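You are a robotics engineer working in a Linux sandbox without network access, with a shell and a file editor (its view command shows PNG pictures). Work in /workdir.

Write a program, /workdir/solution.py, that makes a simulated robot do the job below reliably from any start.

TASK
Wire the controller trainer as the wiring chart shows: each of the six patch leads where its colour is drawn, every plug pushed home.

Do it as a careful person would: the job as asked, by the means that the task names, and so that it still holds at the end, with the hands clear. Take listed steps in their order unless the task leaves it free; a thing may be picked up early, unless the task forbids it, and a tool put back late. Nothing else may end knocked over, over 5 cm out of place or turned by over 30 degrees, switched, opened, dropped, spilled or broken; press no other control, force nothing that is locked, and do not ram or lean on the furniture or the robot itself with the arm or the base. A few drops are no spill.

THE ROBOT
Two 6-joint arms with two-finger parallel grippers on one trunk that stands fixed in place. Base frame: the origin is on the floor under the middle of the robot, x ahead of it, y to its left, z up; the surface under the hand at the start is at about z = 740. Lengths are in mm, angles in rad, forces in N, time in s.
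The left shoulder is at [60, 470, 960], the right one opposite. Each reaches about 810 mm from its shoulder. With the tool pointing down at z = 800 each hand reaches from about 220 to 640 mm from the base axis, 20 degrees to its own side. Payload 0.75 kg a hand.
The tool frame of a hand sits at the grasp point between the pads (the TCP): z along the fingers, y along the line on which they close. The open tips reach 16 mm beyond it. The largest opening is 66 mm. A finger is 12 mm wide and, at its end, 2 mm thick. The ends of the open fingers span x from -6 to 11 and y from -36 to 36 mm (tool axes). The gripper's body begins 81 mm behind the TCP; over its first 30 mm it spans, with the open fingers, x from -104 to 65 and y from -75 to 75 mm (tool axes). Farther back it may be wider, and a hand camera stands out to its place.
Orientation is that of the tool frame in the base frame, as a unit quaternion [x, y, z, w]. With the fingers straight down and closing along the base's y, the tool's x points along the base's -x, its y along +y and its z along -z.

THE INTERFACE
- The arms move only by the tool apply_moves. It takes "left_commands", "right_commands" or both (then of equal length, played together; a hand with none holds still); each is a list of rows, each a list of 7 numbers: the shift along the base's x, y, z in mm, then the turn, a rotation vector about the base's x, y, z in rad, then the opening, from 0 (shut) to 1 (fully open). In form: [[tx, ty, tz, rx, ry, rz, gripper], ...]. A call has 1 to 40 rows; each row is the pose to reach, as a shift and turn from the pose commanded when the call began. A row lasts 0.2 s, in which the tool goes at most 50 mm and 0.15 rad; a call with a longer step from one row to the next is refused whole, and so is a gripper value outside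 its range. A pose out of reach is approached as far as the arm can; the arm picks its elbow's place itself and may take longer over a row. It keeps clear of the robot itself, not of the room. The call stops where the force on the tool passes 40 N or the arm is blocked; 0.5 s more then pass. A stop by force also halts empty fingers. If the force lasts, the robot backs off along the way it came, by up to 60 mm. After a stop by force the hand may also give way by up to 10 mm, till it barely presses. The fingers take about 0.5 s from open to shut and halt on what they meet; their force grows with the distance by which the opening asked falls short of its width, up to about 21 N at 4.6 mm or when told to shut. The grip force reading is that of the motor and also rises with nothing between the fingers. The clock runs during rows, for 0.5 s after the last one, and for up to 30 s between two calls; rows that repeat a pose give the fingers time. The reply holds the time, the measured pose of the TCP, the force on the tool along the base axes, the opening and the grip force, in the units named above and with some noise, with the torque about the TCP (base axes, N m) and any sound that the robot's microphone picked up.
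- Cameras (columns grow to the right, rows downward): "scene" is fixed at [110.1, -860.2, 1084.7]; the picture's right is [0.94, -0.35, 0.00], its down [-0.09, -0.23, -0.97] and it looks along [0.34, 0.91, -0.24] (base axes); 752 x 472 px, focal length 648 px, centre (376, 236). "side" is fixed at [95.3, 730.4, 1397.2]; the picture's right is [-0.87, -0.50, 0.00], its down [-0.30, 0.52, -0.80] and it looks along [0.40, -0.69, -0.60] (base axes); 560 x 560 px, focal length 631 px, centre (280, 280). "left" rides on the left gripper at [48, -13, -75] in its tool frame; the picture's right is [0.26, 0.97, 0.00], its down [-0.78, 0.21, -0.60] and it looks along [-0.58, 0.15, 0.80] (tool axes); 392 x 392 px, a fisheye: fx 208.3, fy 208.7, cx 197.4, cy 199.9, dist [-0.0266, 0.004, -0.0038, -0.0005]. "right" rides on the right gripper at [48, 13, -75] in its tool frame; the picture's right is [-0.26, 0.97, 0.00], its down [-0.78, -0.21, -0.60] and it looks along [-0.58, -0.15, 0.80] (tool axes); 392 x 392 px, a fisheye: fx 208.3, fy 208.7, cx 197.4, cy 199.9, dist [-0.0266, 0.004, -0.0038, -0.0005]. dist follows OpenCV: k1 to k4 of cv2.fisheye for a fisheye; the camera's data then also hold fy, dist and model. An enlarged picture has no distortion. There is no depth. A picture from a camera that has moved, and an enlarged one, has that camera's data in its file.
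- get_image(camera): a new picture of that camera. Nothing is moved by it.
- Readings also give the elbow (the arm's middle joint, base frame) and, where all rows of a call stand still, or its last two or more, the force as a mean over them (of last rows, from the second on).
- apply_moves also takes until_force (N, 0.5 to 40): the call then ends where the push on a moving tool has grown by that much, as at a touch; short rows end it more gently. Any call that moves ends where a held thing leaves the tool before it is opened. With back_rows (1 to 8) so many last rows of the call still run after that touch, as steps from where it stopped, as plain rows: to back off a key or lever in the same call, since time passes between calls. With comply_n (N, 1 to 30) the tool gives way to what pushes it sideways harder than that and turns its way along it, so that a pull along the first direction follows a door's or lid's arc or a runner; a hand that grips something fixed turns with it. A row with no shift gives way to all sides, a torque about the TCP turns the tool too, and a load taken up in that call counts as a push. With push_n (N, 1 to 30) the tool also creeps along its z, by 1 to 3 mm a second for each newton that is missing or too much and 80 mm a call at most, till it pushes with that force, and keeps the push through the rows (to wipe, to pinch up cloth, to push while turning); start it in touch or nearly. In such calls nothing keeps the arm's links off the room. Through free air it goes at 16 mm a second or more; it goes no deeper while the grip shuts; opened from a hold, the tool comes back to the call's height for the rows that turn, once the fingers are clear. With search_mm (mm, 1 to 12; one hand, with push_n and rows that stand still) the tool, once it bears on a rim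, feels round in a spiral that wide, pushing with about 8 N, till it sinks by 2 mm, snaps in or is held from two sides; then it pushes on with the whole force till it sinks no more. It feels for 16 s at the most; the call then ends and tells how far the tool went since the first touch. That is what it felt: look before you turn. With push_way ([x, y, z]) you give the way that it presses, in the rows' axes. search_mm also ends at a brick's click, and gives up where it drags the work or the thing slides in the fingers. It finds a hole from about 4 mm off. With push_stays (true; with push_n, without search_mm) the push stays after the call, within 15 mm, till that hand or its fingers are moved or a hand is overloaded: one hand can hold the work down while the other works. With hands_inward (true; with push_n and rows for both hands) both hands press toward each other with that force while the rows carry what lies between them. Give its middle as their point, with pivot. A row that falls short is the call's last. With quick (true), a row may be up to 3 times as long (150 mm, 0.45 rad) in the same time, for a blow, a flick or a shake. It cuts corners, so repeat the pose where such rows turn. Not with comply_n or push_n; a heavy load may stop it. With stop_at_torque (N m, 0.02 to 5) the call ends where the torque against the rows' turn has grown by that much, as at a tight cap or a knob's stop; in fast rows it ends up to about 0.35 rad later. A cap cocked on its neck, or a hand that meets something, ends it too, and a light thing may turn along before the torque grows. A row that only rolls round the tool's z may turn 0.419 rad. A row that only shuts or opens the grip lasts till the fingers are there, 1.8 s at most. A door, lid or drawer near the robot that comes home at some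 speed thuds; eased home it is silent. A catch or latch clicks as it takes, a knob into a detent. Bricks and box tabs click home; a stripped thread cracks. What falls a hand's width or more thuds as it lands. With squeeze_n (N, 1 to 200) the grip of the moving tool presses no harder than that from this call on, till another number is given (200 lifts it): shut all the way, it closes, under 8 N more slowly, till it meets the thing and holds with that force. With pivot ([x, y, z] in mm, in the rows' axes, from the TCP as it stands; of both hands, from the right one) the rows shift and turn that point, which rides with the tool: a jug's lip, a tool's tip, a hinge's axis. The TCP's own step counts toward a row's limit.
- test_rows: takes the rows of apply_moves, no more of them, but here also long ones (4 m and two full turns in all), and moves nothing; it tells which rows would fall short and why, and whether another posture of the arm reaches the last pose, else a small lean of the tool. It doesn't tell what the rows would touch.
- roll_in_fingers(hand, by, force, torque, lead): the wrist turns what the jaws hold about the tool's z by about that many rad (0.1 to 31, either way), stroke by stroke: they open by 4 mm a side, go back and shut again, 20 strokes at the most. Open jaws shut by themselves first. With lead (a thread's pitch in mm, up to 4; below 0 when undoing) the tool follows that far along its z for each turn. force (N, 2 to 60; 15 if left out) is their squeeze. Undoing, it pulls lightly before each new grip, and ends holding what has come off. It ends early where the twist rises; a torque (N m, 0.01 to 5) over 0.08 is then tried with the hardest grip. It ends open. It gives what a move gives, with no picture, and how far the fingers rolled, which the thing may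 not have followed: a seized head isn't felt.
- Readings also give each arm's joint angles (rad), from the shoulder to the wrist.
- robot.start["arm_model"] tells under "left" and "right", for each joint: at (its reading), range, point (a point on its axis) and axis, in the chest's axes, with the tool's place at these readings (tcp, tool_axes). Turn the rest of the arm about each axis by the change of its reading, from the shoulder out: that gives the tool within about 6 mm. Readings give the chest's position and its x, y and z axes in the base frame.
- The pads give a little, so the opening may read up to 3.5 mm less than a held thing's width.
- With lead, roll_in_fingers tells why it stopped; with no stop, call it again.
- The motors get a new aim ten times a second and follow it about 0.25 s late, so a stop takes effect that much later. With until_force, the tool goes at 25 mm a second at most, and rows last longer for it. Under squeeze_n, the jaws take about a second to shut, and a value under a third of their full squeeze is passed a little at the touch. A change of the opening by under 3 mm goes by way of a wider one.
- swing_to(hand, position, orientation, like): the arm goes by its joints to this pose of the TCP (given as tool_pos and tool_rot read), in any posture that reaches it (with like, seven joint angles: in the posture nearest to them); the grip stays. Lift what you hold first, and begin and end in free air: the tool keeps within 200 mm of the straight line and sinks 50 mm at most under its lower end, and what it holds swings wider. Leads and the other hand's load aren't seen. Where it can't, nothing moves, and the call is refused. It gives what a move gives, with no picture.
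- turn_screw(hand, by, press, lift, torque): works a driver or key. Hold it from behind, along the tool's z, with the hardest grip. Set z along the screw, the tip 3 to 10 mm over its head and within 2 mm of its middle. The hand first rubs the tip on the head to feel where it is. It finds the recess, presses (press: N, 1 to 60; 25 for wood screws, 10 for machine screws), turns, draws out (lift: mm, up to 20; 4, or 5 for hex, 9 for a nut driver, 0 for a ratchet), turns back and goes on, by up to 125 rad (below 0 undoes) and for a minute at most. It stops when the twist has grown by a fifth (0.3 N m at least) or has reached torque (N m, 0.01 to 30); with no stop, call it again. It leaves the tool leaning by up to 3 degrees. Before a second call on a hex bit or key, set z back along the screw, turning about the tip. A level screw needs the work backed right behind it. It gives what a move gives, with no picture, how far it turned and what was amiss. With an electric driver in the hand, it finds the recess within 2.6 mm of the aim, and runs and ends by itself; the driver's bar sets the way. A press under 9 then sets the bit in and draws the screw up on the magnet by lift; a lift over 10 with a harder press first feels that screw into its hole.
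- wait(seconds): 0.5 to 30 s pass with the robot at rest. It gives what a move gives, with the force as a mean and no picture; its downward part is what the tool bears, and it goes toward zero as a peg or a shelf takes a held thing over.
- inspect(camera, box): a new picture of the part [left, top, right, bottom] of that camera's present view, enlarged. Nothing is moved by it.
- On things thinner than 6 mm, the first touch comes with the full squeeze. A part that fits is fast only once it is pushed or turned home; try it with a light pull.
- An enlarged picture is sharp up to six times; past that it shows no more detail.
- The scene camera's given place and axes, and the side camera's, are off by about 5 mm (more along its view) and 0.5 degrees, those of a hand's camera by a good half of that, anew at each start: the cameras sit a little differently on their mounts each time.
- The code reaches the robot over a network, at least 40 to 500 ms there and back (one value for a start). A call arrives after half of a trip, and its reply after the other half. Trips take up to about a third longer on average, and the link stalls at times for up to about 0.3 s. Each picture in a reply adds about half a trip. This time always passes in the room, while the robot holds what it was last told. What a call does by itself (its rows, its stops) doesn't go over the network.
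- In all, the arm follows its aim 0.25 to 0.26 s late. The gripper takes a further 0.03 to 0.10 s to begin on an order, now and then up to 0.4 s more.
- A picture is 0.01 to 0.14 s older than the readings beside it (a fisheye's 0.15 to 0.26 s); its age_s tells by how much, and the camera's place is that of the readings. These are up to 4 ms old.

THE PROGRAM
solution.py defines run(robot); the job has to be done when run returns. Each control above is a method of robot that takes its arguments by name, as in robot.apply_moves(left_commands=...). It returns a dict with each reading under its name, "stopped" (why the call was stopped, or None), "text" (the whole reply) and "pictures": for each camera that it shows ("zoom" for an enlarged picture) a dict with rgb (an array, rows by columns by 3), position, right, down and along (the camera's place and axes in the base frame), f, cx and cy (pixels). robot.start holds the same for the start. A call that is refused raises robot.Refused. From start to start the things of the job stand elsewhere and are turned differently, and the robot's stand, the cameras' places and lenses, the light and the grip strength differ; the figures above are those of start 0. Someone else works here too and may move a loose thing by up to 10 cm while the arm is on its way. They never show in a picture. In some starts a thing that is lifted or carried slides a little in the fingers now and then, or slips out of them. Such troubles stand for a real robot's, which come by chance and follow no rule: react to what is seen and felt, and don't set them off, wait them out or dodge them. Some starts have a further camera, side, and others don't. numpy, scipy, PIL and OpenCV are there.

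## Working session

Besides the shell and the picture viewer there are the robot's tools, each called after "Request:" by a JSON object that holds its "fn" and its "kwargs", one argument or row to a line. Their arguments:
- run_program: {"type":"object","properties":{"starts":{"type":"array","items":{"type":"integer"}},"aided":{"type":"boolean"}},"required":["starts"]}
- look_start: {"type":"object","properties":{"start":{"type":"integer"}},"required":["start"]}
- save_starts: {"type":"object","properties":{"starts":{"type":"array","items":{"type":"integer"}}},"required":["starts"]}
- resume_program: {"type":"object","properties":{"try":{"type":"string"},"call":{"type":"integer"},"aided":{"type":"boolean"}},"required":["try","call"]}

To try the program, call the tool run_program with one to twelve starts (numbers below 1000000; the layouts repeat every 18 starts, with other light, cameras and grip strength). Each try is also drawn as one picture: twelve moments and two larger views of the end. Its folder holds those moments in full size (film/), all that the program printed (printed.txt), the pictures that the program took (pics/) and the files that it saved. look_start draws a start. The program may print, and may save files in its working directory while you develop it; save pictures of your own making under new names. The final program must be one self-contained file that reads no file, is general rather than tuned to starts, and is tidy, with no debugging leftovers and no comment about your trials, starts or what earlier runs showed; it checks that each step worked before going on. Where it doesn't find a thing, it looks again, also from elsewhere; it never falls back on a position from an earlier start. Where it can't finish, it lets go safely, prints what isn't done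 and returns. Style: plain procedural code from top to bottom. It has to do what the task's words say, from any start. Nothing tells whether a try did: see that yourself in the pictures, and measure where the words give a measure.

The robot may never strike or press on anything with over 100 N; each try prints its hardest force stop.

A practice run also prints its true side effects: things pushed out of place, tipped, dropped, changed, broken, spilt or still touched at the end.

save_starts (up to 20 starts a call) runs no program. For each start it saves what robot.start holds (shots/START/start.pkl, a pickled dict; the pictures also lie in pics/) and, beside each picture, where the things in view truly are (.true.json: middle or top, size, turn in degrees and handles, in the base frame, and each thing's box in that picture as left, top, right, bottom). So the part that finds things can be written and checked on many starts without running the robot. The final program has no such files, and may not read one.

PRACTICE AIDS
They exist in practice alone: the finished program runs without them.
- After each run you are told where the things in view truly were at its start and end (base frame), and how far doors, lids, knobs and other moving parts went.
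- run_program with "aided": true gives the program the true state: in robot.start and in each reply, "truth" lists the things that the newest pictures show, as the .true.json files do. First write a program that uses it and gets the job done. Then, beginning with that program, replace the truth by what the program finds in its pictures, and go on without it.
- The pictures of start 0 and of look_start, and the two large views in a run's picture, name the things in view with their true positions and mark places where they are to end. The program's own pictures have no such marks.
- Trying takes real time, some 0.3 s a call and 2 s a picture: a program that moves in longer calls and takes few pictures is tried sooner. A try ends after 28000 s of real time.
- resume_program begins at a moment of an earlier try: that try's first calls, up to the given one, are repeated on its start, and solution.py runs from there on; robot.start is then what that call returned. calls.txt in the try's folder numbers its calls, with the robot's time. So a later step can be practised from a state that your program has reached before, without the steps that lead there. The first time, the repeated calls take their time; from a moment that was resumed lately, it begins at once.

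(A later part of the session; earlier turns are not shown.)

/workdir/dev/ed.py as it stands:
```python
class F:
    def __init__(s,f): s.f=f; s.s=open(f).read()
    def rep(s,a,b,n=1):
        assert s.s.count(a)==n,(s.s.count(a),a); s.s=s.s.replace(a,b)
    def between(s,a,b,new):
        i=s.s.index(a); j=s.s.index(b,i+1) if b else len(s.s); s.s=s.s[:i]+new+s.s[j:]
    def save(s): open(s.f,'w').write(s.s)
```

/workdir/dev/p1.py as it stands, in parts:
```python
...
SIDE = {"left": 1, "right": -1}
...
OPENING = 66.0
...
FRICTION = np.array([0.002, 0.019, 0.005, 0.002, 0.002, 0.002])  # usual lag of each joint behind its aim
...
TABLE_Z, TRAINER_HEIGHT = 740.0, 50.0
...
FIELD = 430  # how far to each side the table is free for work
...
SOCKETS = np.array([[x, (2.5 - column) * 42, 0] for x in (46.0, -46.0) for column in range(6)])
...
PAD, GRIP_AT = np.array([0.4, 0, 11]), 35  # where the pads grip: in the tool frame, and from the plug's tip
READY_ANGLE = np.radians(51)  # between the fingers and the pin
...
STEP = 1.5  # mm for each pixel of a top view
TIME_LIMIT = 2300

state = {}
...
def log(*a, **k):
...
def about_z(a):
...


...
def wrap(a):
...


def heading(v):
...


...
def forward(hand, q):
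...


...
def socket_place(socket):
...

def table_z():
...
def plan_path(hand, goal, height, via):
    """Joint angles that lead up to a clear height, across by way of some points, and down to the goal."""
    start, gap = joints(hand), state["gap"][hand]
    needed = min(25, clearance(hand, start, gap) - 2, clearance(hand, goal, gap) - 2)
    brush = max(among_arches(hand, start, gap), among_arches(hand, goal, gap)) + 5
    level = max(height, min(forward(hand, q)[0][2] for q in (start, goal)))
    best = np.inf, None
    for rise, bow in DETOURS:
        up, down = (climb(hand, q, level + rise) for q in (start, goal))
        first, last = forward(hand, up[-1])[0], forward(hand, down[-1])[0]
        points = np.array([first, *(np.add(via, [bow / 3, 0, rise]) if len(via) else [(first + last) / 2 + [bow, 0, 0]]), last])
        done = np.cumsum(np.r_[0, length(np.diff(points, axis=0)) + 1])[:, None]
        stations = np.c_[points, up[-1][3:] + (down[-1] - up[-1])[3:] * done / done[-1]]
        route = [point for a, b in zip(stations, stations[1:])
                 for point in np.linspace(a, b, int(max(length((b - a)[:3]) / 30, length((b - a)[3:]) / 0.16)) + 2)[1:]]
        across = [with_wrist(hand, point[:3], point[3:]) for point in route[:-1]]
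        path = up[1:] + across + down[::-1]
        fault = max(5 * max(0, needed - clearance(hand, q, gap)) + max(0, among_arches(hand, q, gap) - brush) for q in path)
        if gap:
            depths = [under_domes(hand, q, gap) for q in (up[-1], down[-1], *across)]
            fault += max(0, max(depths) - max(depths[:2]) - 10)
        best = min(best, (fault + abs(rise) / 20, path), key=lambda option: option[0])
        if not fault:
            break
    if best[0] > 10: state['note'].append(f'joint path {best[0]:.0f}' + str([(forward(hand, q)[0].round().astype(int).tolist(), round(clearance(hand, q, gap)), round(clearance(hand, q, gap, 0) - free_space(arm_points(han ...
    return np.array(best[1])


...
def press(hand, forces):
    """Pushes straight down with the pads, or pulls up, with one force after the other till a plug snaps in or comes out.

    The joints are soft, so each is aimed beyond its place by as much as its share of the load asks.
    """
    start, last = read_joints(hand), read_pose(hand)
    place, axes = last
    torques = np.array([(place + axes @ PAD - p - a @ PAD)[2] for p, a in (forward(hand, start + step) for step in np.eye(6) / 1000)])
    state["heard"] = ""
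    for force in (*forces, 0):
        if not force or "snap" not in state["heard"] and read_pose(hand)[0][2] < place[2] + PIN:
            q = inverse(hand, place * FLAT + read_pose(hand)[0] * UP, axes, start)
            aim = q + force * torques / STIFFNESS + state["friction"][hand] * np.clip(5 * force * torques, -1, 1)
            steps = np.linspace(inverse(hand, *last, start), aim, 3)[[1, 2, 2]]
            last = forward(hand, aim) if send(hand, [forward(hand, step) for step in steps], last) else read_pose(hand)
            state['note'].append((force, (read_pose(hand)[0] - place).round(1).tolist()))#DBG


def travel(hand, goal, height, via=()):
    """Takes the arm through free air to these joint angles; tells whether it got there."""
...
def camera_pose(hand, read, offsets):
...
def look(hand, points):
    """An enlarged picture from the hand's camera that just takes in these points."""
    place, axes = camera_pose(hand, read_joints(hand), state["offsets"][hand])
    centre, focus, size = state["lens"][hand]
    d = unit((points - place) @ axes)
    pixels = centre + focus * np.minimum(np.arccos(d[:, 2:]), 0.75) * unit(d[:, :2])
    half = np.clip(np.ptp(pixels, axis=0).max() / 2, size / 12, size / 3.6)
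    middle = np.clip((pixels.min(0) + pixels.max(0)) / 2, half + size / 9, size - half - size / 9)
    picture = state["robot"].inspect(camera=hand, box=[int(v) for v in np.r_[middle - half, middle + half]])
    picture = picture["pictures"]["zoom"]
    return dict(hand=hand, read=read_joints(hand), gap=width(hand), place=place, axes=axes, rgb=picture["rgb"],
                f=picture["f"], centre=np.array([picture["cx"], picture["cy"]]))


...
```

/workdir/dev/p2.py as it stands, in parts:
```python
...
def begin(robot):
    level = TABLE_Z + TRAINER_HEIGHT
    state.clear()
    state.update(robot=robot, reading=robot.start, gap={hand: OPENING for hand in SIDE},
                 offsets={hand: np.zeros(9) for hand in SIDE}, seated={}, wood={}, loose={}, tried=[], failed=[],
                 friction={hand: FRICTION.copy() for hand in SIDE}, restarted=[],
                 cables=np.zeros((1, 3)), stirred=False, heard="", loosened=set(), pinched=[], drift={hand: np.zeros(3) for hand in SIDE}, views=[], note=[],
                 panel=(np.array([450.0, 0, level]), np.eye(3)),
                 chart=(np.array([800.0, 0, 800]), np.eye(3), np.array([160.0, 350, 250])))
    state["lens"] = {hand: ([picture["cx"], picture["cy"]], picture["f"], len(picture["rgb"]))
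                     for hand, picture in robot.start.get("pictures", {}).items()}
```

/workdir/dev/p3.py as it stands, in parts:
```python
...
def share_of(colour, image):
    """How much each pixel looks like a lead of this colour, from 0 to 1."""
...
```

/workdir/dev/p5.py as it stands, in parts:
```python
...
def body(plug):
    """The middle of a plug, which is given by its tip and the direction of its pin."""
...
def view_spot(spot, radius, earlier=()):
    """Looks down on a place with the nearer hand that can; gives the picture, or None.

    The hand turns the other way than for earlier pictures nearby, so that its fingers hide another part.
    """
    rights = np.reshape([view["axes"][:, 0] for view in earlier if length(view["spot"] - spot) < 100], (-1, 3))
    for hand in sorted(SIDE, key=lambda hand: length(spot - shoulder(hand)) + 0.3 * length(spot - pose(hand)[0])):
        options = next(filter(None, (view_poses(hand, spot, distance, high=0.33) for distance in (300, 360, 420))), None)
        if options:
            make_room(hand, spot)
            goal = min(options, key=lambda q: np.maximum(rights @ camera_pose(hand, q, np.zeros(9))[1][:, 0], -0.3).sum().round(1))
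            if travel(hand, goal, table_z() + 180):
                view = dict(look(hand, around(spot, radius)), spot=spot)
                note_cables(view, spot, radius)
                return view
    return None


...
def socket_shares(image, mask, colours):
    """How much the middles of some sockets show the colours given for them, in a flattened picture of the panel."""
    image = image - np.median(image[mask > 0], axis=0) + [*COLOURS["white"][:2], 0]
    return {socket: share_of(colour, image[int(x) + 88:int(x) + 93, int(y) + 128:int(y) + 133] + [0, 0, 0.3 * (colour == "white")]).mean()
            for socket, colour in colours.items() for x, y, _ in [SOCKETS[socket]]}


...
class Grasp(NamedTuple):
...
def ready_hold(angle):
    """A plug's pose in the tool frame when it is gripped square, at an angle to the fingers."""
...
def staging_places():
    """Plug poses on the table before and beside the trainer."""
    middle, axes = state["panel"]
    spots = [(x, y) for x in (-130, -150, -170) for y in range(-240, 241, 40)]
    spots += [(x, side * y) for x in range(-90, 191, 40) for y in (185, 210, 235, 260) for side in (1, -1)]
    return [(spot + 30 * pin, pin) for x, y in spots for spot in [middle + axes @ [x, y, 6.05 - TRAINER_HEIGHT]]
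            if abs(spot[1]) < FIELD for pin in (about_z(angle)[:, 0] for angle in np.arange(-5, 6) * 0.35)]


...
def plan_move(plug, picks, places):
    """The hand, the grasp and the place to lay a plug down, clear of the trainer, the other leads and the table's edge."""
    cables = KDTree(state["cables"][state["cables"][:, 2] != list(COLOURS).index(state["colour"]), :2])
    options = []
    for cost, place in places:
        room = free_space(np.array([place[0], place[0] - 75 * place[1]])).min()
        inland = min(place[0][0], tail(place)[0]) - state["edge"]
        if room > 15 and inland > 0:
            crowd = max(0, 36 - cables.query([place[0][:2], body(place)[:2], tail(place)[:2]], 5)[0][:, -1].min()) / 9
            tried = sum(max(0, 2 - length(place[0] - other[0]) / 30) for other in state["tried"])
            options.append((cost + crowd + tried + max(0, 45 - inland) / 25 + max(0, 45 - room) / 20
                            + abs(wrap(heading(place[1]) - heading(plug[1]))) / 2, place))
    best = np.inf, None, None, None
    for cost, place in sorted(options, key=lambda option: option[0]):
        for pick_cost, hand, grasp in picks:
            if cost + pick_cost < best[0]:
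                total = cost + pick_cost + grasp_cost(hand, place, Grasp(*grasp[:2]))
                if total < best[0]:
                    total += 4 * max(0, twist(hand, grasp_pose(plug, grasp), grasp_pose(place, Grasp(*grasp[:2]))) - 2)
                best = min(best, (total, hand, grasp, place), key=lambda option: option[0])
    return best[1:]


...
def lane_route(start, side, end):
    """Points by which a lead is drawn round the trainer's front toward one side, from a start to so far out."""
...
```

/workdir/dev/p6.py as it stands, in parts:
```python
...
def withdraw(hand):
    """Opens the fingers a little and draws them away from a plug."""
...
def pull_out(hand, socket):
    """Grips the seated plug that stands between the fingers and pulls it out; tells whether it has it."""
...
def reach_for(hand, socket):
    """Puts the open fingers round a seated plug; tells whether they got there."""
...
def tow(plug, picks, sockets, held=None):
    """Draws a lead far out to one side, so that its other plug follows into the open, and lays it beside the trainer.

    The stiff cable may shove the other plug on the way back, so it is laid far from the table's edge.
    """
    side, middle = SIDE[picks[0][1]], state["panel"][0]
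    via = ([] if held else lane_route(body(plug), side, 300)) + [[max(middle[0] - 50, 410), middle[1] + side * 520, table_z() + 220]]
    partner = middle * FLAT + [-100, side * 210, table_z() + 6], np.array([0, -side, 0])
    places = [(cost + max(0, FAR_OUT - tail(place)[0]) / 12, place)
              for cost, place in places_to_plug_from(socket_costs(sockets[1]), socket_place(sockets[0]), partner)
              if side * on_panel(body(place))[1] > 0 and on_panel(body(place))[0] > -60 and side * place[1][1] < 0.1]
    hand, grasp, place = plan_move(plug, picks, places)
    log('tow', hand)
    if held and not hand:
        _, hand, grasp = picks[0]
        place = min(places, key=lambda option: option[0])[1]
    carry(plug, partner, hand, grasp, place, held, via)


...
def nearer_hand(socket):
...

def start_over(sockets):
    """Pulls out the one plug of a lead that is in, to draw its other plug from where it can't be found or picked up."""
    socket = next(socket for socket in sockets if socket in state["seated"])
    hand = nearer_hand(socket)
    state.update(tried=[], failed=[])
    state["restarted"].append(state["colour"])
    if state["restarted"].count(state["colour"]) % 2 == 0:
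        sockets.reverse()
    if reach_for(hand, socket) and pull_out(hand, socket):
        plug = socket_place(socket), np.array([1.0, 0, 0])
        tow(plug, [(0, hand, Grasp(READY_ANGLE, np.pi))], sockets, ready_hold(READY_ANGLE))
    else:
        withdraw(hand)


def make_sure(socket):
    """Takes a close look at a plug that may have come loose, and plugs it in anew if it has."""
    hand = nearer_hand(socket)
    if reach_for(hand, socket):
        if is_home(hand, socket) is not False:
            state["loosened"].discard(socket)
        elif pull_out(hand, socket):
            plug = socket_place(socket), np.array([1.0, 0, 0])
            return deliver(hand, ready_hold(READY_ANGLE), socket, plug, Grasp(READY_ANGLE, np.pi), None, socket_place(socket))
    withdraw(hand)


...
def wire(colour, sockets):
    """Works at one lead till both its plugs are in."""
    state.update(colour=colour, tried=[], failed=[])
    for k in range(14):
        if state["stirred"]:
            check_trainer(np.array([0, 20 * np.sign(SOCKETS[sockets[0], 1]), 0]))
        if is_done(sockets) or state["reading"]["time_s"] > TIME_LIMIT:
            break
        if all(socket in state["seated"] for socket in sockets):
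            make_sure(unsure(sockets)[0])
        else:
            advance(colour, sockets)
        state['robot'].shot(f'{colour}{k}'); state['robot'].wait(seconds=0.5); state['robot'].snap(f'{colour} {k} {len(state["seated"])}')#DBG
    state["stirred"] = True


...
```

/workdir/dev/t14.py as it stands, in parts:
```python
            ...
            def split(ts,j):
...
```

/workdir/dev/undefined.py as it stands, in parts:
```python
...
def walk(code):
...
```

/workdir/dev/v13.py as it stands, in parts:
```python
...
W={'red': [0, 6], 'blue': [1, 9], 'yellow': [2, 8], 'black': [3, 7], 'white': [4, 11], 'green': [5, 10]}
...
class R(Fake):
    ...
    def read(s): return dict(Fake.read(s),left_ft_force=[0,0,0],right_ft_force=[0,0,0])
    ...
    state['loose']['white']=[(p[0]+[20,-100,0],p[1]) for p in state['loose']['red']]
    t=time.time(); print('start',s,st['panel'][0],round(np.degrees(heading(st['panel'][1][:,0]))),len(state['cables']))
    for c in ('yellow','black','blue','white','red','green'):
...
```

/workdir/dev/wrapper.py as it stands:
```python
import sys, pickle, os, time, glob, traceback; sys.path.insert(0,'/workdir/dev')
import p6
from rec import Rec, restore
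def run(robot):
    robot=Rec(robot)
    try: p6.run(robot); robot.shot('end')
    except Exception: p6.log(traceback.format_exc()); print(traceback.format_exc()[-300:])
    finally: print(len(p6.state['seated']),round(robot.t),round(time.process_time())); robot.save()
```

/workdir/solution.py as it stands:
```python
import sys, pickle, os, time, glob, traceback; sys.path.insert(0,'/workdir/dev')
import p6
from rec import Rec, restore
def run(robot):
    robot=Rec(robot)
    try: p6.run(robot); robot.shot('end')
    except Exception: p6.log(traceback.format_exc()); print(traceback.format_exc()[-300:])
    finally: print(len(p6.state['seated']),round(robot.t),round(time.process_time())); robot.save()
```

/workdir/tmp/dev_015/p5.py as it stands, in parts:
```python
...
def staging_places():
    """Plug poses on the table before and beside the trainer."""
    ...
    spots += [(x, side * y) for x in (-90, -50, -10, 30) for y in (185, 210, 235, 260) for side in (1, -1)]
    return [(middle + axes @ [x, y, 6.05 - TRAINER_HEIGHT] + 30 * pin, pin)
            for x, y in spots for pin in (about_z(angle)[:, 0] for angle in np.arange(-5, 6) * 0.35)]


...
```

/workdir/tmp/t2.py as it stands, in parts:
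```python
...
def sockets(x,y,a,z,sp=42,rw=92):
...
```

```bash
cd /workdir/dev; cat rec.py; python -c "import pyflakes" ; python -c "import pycodestyle"; cat > build.py <<'EOF'
import re,ast,sys
text=open('/workdir/dev/p1.py').read()
for k in range(2,7): text+=open(f'/workdir/dev/p{k}.py').read().split('#CUT\n',1)[1]
text=re.sub(r'#DEBUG\n.*?#END\n','',text,flags=re.S)
lines=[l for l in text.split('\n') if not l.rstrip().endswith('#DBG') and not l.strip().startswith(('log(',"state['note']"))]
text='\n'.join(lines)
for a,b in ((' views=[], note=[],',''),('.get("pictures", {})','["pictures"]'),('for k in range(14)','for _ in range(14)')):
    assert text.count(a)==1,a; text=text.replace(a,b)
text=re.sub(r'^TIME_LIMIT = \d+','TIME_LIMIT = '+(sys.argv[1] if len(sys.argv)>1 else '4000'),text,flags=re.M)
tree=ast.parse(text)
for f in ast.walk(tree):
    if isinstance(f,ast.FunctionDef):
        st={n.id for n in ast.walk(f) if isinstance(n,ast.Name) and isinstance(n.ctx,ast.Store)}|{a.arg for a in f.args.args}
        ld={n.id for n in ast.walk(f) if isinstance(n,ast.Name) and isinstance(n.ctx,ast.Load)}
        if st-ld-{'_'}: print('unused in',f.name,st-ld-{'_'})
for k,l in enumerate(text.split('\n')):
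    if "'" in re.sub(r'#.*|""".*|".*?"','',l) and not l.strip().endswith('.') : print('quote',k+1,l[:100])
    if len(l)>130: print('long',k+1,len(l),l.strip()[:70])
open('/workdir/dev/final.py','w').write(text); print(len(text.split('\n')),'lines')
EOF
python build.py; python undefined.py final
```

```text
import pickle, numpy as np, cv2, os, time
np.set_printoptions(precision=1,suppress=True,linewidth=250)
class Rec:
    def __init__(s,robot): s.r=robot; s.start=robot.start; s.Refused=robot.Refused; s.log=[]; s.truth=robot.start.get('truth'); s.n=0; s.k=0; s.t=0; s.cams={c:dict({k:x for k,x in v.items() if k!='rgb'},size=v['rgb'].shape[:2]) for c,v in robot.start.get('pictures',{}).items() if c in('scene','side')}
    def __getattr__(s,name):
        def f(**kw):
            r=getattr(s.r,name)(**kw); s.n+=1; s.t=r.get('time_s',s.t)
            s.log.append((name,kw,{k:v for k,v in r.items() if k!='pictures'}))
            if r.get('truth'): s.truth=r['truth']
            if r.get('stopped'): s.logger('STOPPED',r['stopped'])
            return r
        return f
    def logger(s,*a,view=None,plug=None,panel=None):
        import p3
        tag=''
        if view is not None:
            s.k+=1; tag=f' #{s.k}'; os.makedirs('dbg',exist_ok=True)
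            pickle.dump((view,plug,panel),open(f'dbg/{s.k:03d}.pkl','wb'))
        for n in p3.state['note']: a=a+('NOTE',n)
        p3.state['note'].clear()
        with open('log.txt','a') as f: print(f'[{s.n} {s.t:.0f}s{tag}]',*a,file=f)
    def height(s,socket):
        import p5
        p=p5.socket_place(socket); T=[t for t in s.truth or [] if t['name']==p5.state['seated'][socket]+' plug' and p5.length(np.array(t['centre'])-p-[0,0,15])<25]
        return round((sum(T[0]['foot_top_z'])+T[0]['centre'][2]-776-833-805)/3,1)+.01 if T else None
    def snap(s,name):
        import p3
        p3.state['cams']=s.cams
        pickle.dump({k:v for k,v in p3.state.items() if k not in('robot','reading','logger','views','sightings')},open(f'state_{s.n}.pkl','wb')); s.logger('=====',name)
    def shot(s,label):
        import p3
        m=p3.state['panel'][0]; ims=[]
        for cam in ('scene','side'):
            c=s.cams.get(cam)
            if not c: continue
            d=m+[-20,0,10]-np.array(c['position']); z=d@c['along']; u,v=c['cx']+c['f']*(d@c['right'])/z,c['cy']+c['f']*(d@c['down'])/z; h=c['f']*250/z
            H,W=c['size']; box=[max(0,int(u-h)),max(0,int(v-h*.7)),min(W,int(u+h)),min(H,int(v+h*.7))]
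            im=s.inspect(camera=cam,box=box)['pictures']['zoom']['rgb'][...,::-1]; os.makedirs('dbg',exist_ok=True); cv2.imwrite(f'dbg/shot_{s.n:04d}_{cam}_{label}.jpg',im)
    def save(s): pickle.dump(({k:v for k,v in s.start.items() if k!='pictures'},s.log),open('calls.pkl','wb'))
def restore(robot):
    """when resumed: load the state saved at the same robot time in an earlier run of this start"""
    import p3,glob
    t=robot.start.get('time_s',99)
    if t<1: return False
    start=os.getcwd().split('_start')[1]; want=open('/workdir/dev/resume.txt').read().split()
    f=[f'/workdir/runs/{w.split(":")[0]}/state_{w.split(":")[1]}.pkl' for w in want if w.split(':')[0].endswith('_start'+start)][0]
    p3.state.update(pickle.load(open(f,'rb'))); robot.n=int(f.split('state_')[1][:-4]); robot.t=t
    import json
    cams={c:json.load(open(g)) for c in ('left','right','scene','side') for g in glob.glob(os.path.dirname(f)+f'/pics/000_{c}.json')}
    if 'left' not in p3.state['lens']: p3.state['lens']={h:([cams[h]['cx'],cams[h]['cy']],cams[h]['f'],392) for h in ('left','right')}
    if 'cams' in p3.state: robot.cams=p3.state['cams']
    else: robot.cams={c:dict(v,size=(472,752) if c=='scene' else (560,560)) for c,v in cams.items() if c in('scene','side')}; p3.state['cams']=robot.cams
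    p3.state['reading']=robot.wait(seconds=0.5)
    return True
long 347 134 torques = np.array([(place + axes @ PAD - p - a @ PAD)[2] for p, a in 
long 644 138 cables=np.zeros((1, 3)), stirred=False, heard="", loosened=set(), pinc
long 942 131 goal = min(options, key=lambda q: np.maximum(rights @ camera_pose(hand
long 1024 138 return {socket: share_of(colour, image[int(x) + 88:int(x) + 93, int(y)
long 1616 133 via = ([] if held else lane_route(body(plug), side, 300)) + [[max(midd
1796 lines
unused: ['functools', 'NamedTuple', 'run']Traceback (most recent call last):
  File "<string>", line 1, in <module>
    import pyflakes
ModuleNotFoundError: No module named 'pyflakes'
Traceback (most recent call last):
  File "<string>", line 1, in <module>
    import pycodestyle
ModuleNotFoundError: No module named 'pycodestyle'
```

```bash
cd /workdir/dev; cat > e30.py <<'EOF'
from ed import F
f=F('p1.py')
f.rep('''    torques = np.array([(place + axes @ PAD - p - a @ PAD)[2] for p, a in (forward(hand, start + step) for step in np.eye(6) / 1000)])
''','''    nudged = [forward(hand, start + step) for step in np.eye(6) / 1000]
    torques = np.array([(place + axes @ PAD - p - a @ PAD)[2] for p, a in nudged])
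''')
f.save()
f=F('p2.py')
f.between('''    state.update(robot=robot''','''    state["lens"]''','''    state.update(robot=robot, reading=robot.start, heard="", stirred=False, views=[], note=[],
                 gap={hand: OPENING for hand in SIDE}, offsets={hand: np.zeros(9) for hand in SIDE},
                 friction={hand: FRICTION.copy() for hand in SIDE}, drift={hand: np.zeros(3) for hand in SIDE},
                 panel=(np.array([450.0, 0, level]), np.eye(3)),
                 chart=(np.array([800.0, 0, 800]), np.eye(3), np.array([160.0, 350, 250])),
                 wood={}, cables=np.zeros((1, 3)), loose={}, seated={}, loosened=set(),
                 tried=[], failed=[], pinched=[], restarted=[])
''')
f.save()
f=F('p5.py')
f.rep('''            goal = min(options, key=lambda q: np.maximum(rights @ camera_pose(hand, q, np.zeros(9))[1][:, 0], -0.3).sum().round(1))
            if travel(hand, goal, table_z() + 180):
''','''            alike = [np.maximum(rights @ camera_pose(hand, q, np.zeros(9))[1][:, 0], -0.3).sum() for q in options]
            if travel(hand, options[np.argmin(np.round(alike, 1))], table_z() + 180):
''')
f.rep('''    return {socket: share_of(colour, image[int(x) + 88:int(x) + 93, int(y) + 128:int(y) + 133] + [0, 0, 0.3 * (colour == "white")]).mean()
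            for socket, colour in colours.items() for x, y, _ in [SOCKETS[socket]]}
''','''    middles = [image[int(x) + 88:int(x) + 93, int(y) + 128:int(y) + 133] for x, y, _ in SOCKETS]
    return {socket: share_of(colour, middles[socket] + [0, 0, 0.3 * (colour == "white")]).mean()
            for socket, colour in colours.items()}
''')
f.rep('''    return [(spot + 30 * pin, pin) for x, y in spots for spot in [middle + axes @ [x, y, 6.05 - TRAINER_HEIGHT]]
            if abs(spot[1]) < FIELD for pin in (about_z(angle)[:, 0] for angle in np.arange(-5, 6) * 0.35)]
''','''    return [(middle + axes @ [x, y, 6.05 - TRAINER_HEIGHT] + 30 * pin, pin)
            for x, y in spots for pin in (about_z(angle)[:, 0] for angle in np.arange(-5, 6) * 0.35)]
''')
f.rep('''            options.append((cost + crowd + tried + max(0, 45 - inland) / 25 + max(0, 45 - room) / 20
                            + abs(wrap(heading(place[1]) - heading(plug[1]))) / 2, place))
''','''            margins = max(0, 45 - inland) / 25 + max(0, 45 - room) / 20 + max(0, abs(body(place)[1]) - FIELD) / 10
            options.append((cost + crowd + tried + margins + abs(wrap(heading(place[1]) - heading(plug[1]))) / 2, place))
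''')
f.save()
f=F('p6.py')
f.rep('''    via = ([] if held else lane_route(body(plug), side, 300)) + [[max(middle[0] - 50, 410), middle[1] + side * 520, table_z() + 220]]
''','''    via = [] if held else lane_route(body(plug), side, 300)
    via.append([max(middle[0] - 50, 410), middle[1] + side * 520, table_z() + 220])
''')
f.between('def start_over(','def make_sure(','''def start_over(sockets):
    """Pulls out the one plug of a lead that is in, to draw its other plug from where it can't be found or picked up.

    Every second time the lead's sockets are then taken in the other order.
    """
    socket, other = sockets if sockets[0] in state["seated"] else sockets[::-1]
    hand = nearer_hand(socket)
    state.update(tried=[], failed=[])
    if reach_for(hand, socket) and pull_out(hand, socket):
        plug = socket_place(socket), np.array([1.0, 0, 0])
        tow(plug, [(0, hand, Grasp(READY_ANGLE, np.pi))], [socket, other], ready_hold(READY_ANGLE))
        state["restarted"].append(state["colour"])
        if state["restarted"].count(state["colour"]) % 2 == 0:
            sockets.reverse()
    else:
        withdraw(hand)


''')
f.save()
EOF
python e30.py; python build.py; python undefined.py p6; cat > v14.py <<'EOF'
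# planner with reversed socket order
import re
src=open('v13.py').read().replace("t=time.time(); print('start'","W={c:w[::-1] for c,w in W.items()} if W['red'][0]==0 else W; t=time.time(); print('start'")
exec(src)
EOF
(timeout 550 python v14.py 0 1 4 > /workdir/tmp/v13a.txt 2>&1 &  timeout 550 python v13.py 2 8 14 > /workdir/tmp/v13b.txt 2>&1; wait); cat /workdir/tmp/v13a.txt /workdir/tmp/v13b.txt | cut -c1-330
```

```text
1803 lines
unused: ['functools', 'NamedTuple', 'run']
start 0 [479.  16. 790.] 5 10775
   yellow =8l(0.2@-105) =2l(0.3@-78) 
   black Mr90>[-150,0]@60v1 tow Ml65>[150,185]@0v2 =7l(0.2@-115) Ml65>[-150,-120]@-40v0 =3r(0.5@73) =3r(0.5@73)o-180 =3r(0.5@73)o81 
   blue Ml65>[-150,-80]@-40v2 tow Mr65>[70,-185]@20v2 =9r(0.2@96) Mr65>[-150,-160]@-40v0 =1l(0.2@-83) =1l(0.2@-83)o-180 =1l(0.2@-83)o81 
   white Mr90>[30,-260]@-20v0 =11r(0.2@110) =4r(1.0@83) 
   red Mr115>[-170,-80]@100v1 tow Ml90>[150,235]@0v3 =6l(0.2@-119) =6l(0.2@-119)o180 =6l(0.2@-119)o80 =0l(0.2@-92) 
   green Ml65>[-150,-80]@-40v2 tow Mr65>[70,-210]@80v2 =10r(0.8@5) =10r(0.8@5)o180 =10r(0.8@5)o80 =5r(0.4@83) 
   undo unplug tow Mr51>[30,-260]@0v1
   26 s cpu 1023 s rows
start 1 [413.  18. 787.] 1 8314
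   yellow =8l(0.2@-124) =2l(0.2@-96) 
   black Mr90>[-150,-120]@80v1 tow Ml115>[110,260]@0v3 =7l(0.2@-133) =3l(3.0@-92) =3l(3.0@-92)o-180 =3l(3.0@-92)o0 
   blue Ml90>[-150,-80]@-40v2 tow Mr90>[110,-210]@20v2 Mr90>[-150,-160]@-80v0 =9r(0.2@105) =1l(0.2@-101) =1l(0.2@-101)o-180 =1l(0.2@-101)o80 
   white Mr90>[70,-260]@-20v0 =11r(0.2@133) =4r(0.4@101) 
   red Mr90>[-150,0]@40v1 tow Ml90>[190,235]@0v2 =6l(0.2@-138) =6l(0.2@-138)o-180 =6l(0.2@-138)o81 =0l(0.2@-110) 
   green Ml90>[-150,-80]@-60v2 tow Mr90>[110,-235]@0v2 =10r(1.0@0) =10r(1.0@0)o-180 =10r(1.0@0)o80 =5r(0.2@105) 
   undo unplug tow Mr51>[110,-260]@0v1
   27 s cpu 948 s rows
start 4 [392.  76. 791.] 4 8478
   yellow =8l(0.2@37) =2l(0.2@-115) 
   black tow Ml65>[190,185]@0v3 =7l(0.2@-133) =3l(1.1@32) =3l(1.1@32)o-180 =3l(1.1@32)o80 
   blue Ml90>[-130,-120]@-80v1 tow Mr90>[70,-210]@20v2 =9r(0.2@110) Mr90>[-90,-210]@-40v0 =1l(0.2@-124) =1l(0.2@-124)o-180 =1l(0.2@-124)o80 
   white Mr90>[30,-260]@-20v0 =11r(0.2@128) =4r(0.6@92) 
   red Mr90>[-130,-200]@100v0 tow Ml115>[150,235]@0v3 =6l(0.2@-133) =6l(0.2@-133)o-180 =6l(0.2@-133)o80 =0l(0.2@-128) 
   green Ml90>[-150,-80]@-20v2 tow Mr90>[70,-260]@0v2 =10r(0.9@5) =10r(0.9@5)o180 =10r(0.9@5)o80 =5r(0.2@101) 
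   undo unplug tow Mr51>[70,-260]@0v1
   21 s cpu 926 s rows
start 2 [475. -21. 791.] 1 9846
   yellow =2l(0.4@-18) =8l(0.2@-5) 
   black =3r(0.3@73) =3r(0.3@73)o-180 =3r(0.3@73)o81 =7r(1.0@0) 
   blue =1l(0.4@-78) =1l(0.4@-78)o-180 =1l(0.4@-78)o80 =9l(1.1@5) 
   white Mr90>[30,-260]@0v0 =4r(0.2@83) =11r(0.2@119) 
   red Mr115>[-170,-80]@100v1 tow Ml115>[70,260]@-100v3 =0l(0.2@-87) =6l(0.2@-105) =6l(0.2@-105)o180 =6l(0.2@-105)o80 
   green Ml50>[-150,-120]@-60v2 tow Mr90>[70,-235]@80v2 =5r(0.2@92) =10r(1.0@0) =10r(1.0@0)o-180 =10r(1.0@0)o80 
   undo unplug tow Mr51>[30,-260]@0v1
   18 s cpu 835 s rows
start 8 [456. -41. 793.] 2 12144
   yellow trouble tow Ml65>[110,185]@-20v1 =2l(0.4@-18) =8l(0.3@-96) 
   black Mr90>[70,-210]@60v0 =3r(0.2@87) =3r(0.2@87)o-180 =3r(0.2@87)o80 =7r(0.7@-5) 
   blue Ml90>[-10,260]@20v0 =1l(0.2@-83) =1l(0.2@-83)o-180 =1l(0.2@-83)o81 =9l(1.4@5) 
   white Mr90>[-10,-235]@60v0 =4r(0.2@96) =11r(0.2@128) 
   red Mr90>[-170,40]@80v2 tow Ml90>[110,235]@0v2 =0l(0.2@-92) =6l(0.2@-110) =6l(0.2@-110)o180 =6l(0.2@-110)o80 
   green Ml50>[-150,-120]@-60v2 tow Mr65>[150,-260]@0v2 =5r(0.2@101) =10r(1.1@0) =10r(1.1@0)o-180 =10r(1.1@0)o80 
   undo unplug tow Mr51>[150,-260]@0v1
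   24 s cpu 960 s rows
start 14 [437. -91. 790.] 1 9261
   yellow =2l(0.7@-73) =8l(0.3@-28) 
   black =3r(0.2@101) =3r(0.2@101)o180 =3r(0.2@101)o80 =7r(0.3@-9) 
   blue Ml90>[-90,235]@60v0 =1l(0.5@-78) =1l(0.5@-78)o-180 =1l(0.5@-78)o80 =9r(0.2@105) 
   white Mr90>[-10,-210]@60v0 =4r(0.2@105) =11r(0.2@133) 
   red Mr90>[-150,160]@80v1 tow Ml90>[110,235]@-20v1 =0l(0.3@-83) =6l(0.2@-105) =6l(0.2@-105)o180 =6l(0.2@-105)o80 
   green Ml90>[-150,200]@-80v0 tow Mr90>[150,-260]@0v3 =5r(0.2@110) =10r(1.0@0) =10r(1.0@0)o-180 =10r(1.0@0)o80 
   undo unplug tow Mr51>[190,-210]@0v1
   19 s cpu 868 s rows
```

```bash
cd /workdir/dev; mkdir -p bak24; cp p?.py bak24/; cp wrapper.py ../solution.py; df -h /workdir | tail -1; du -sh /workdir/runs
```

```text
/dev/vda        252G   31G   51G  38% /
30G	/workdir/runs
```

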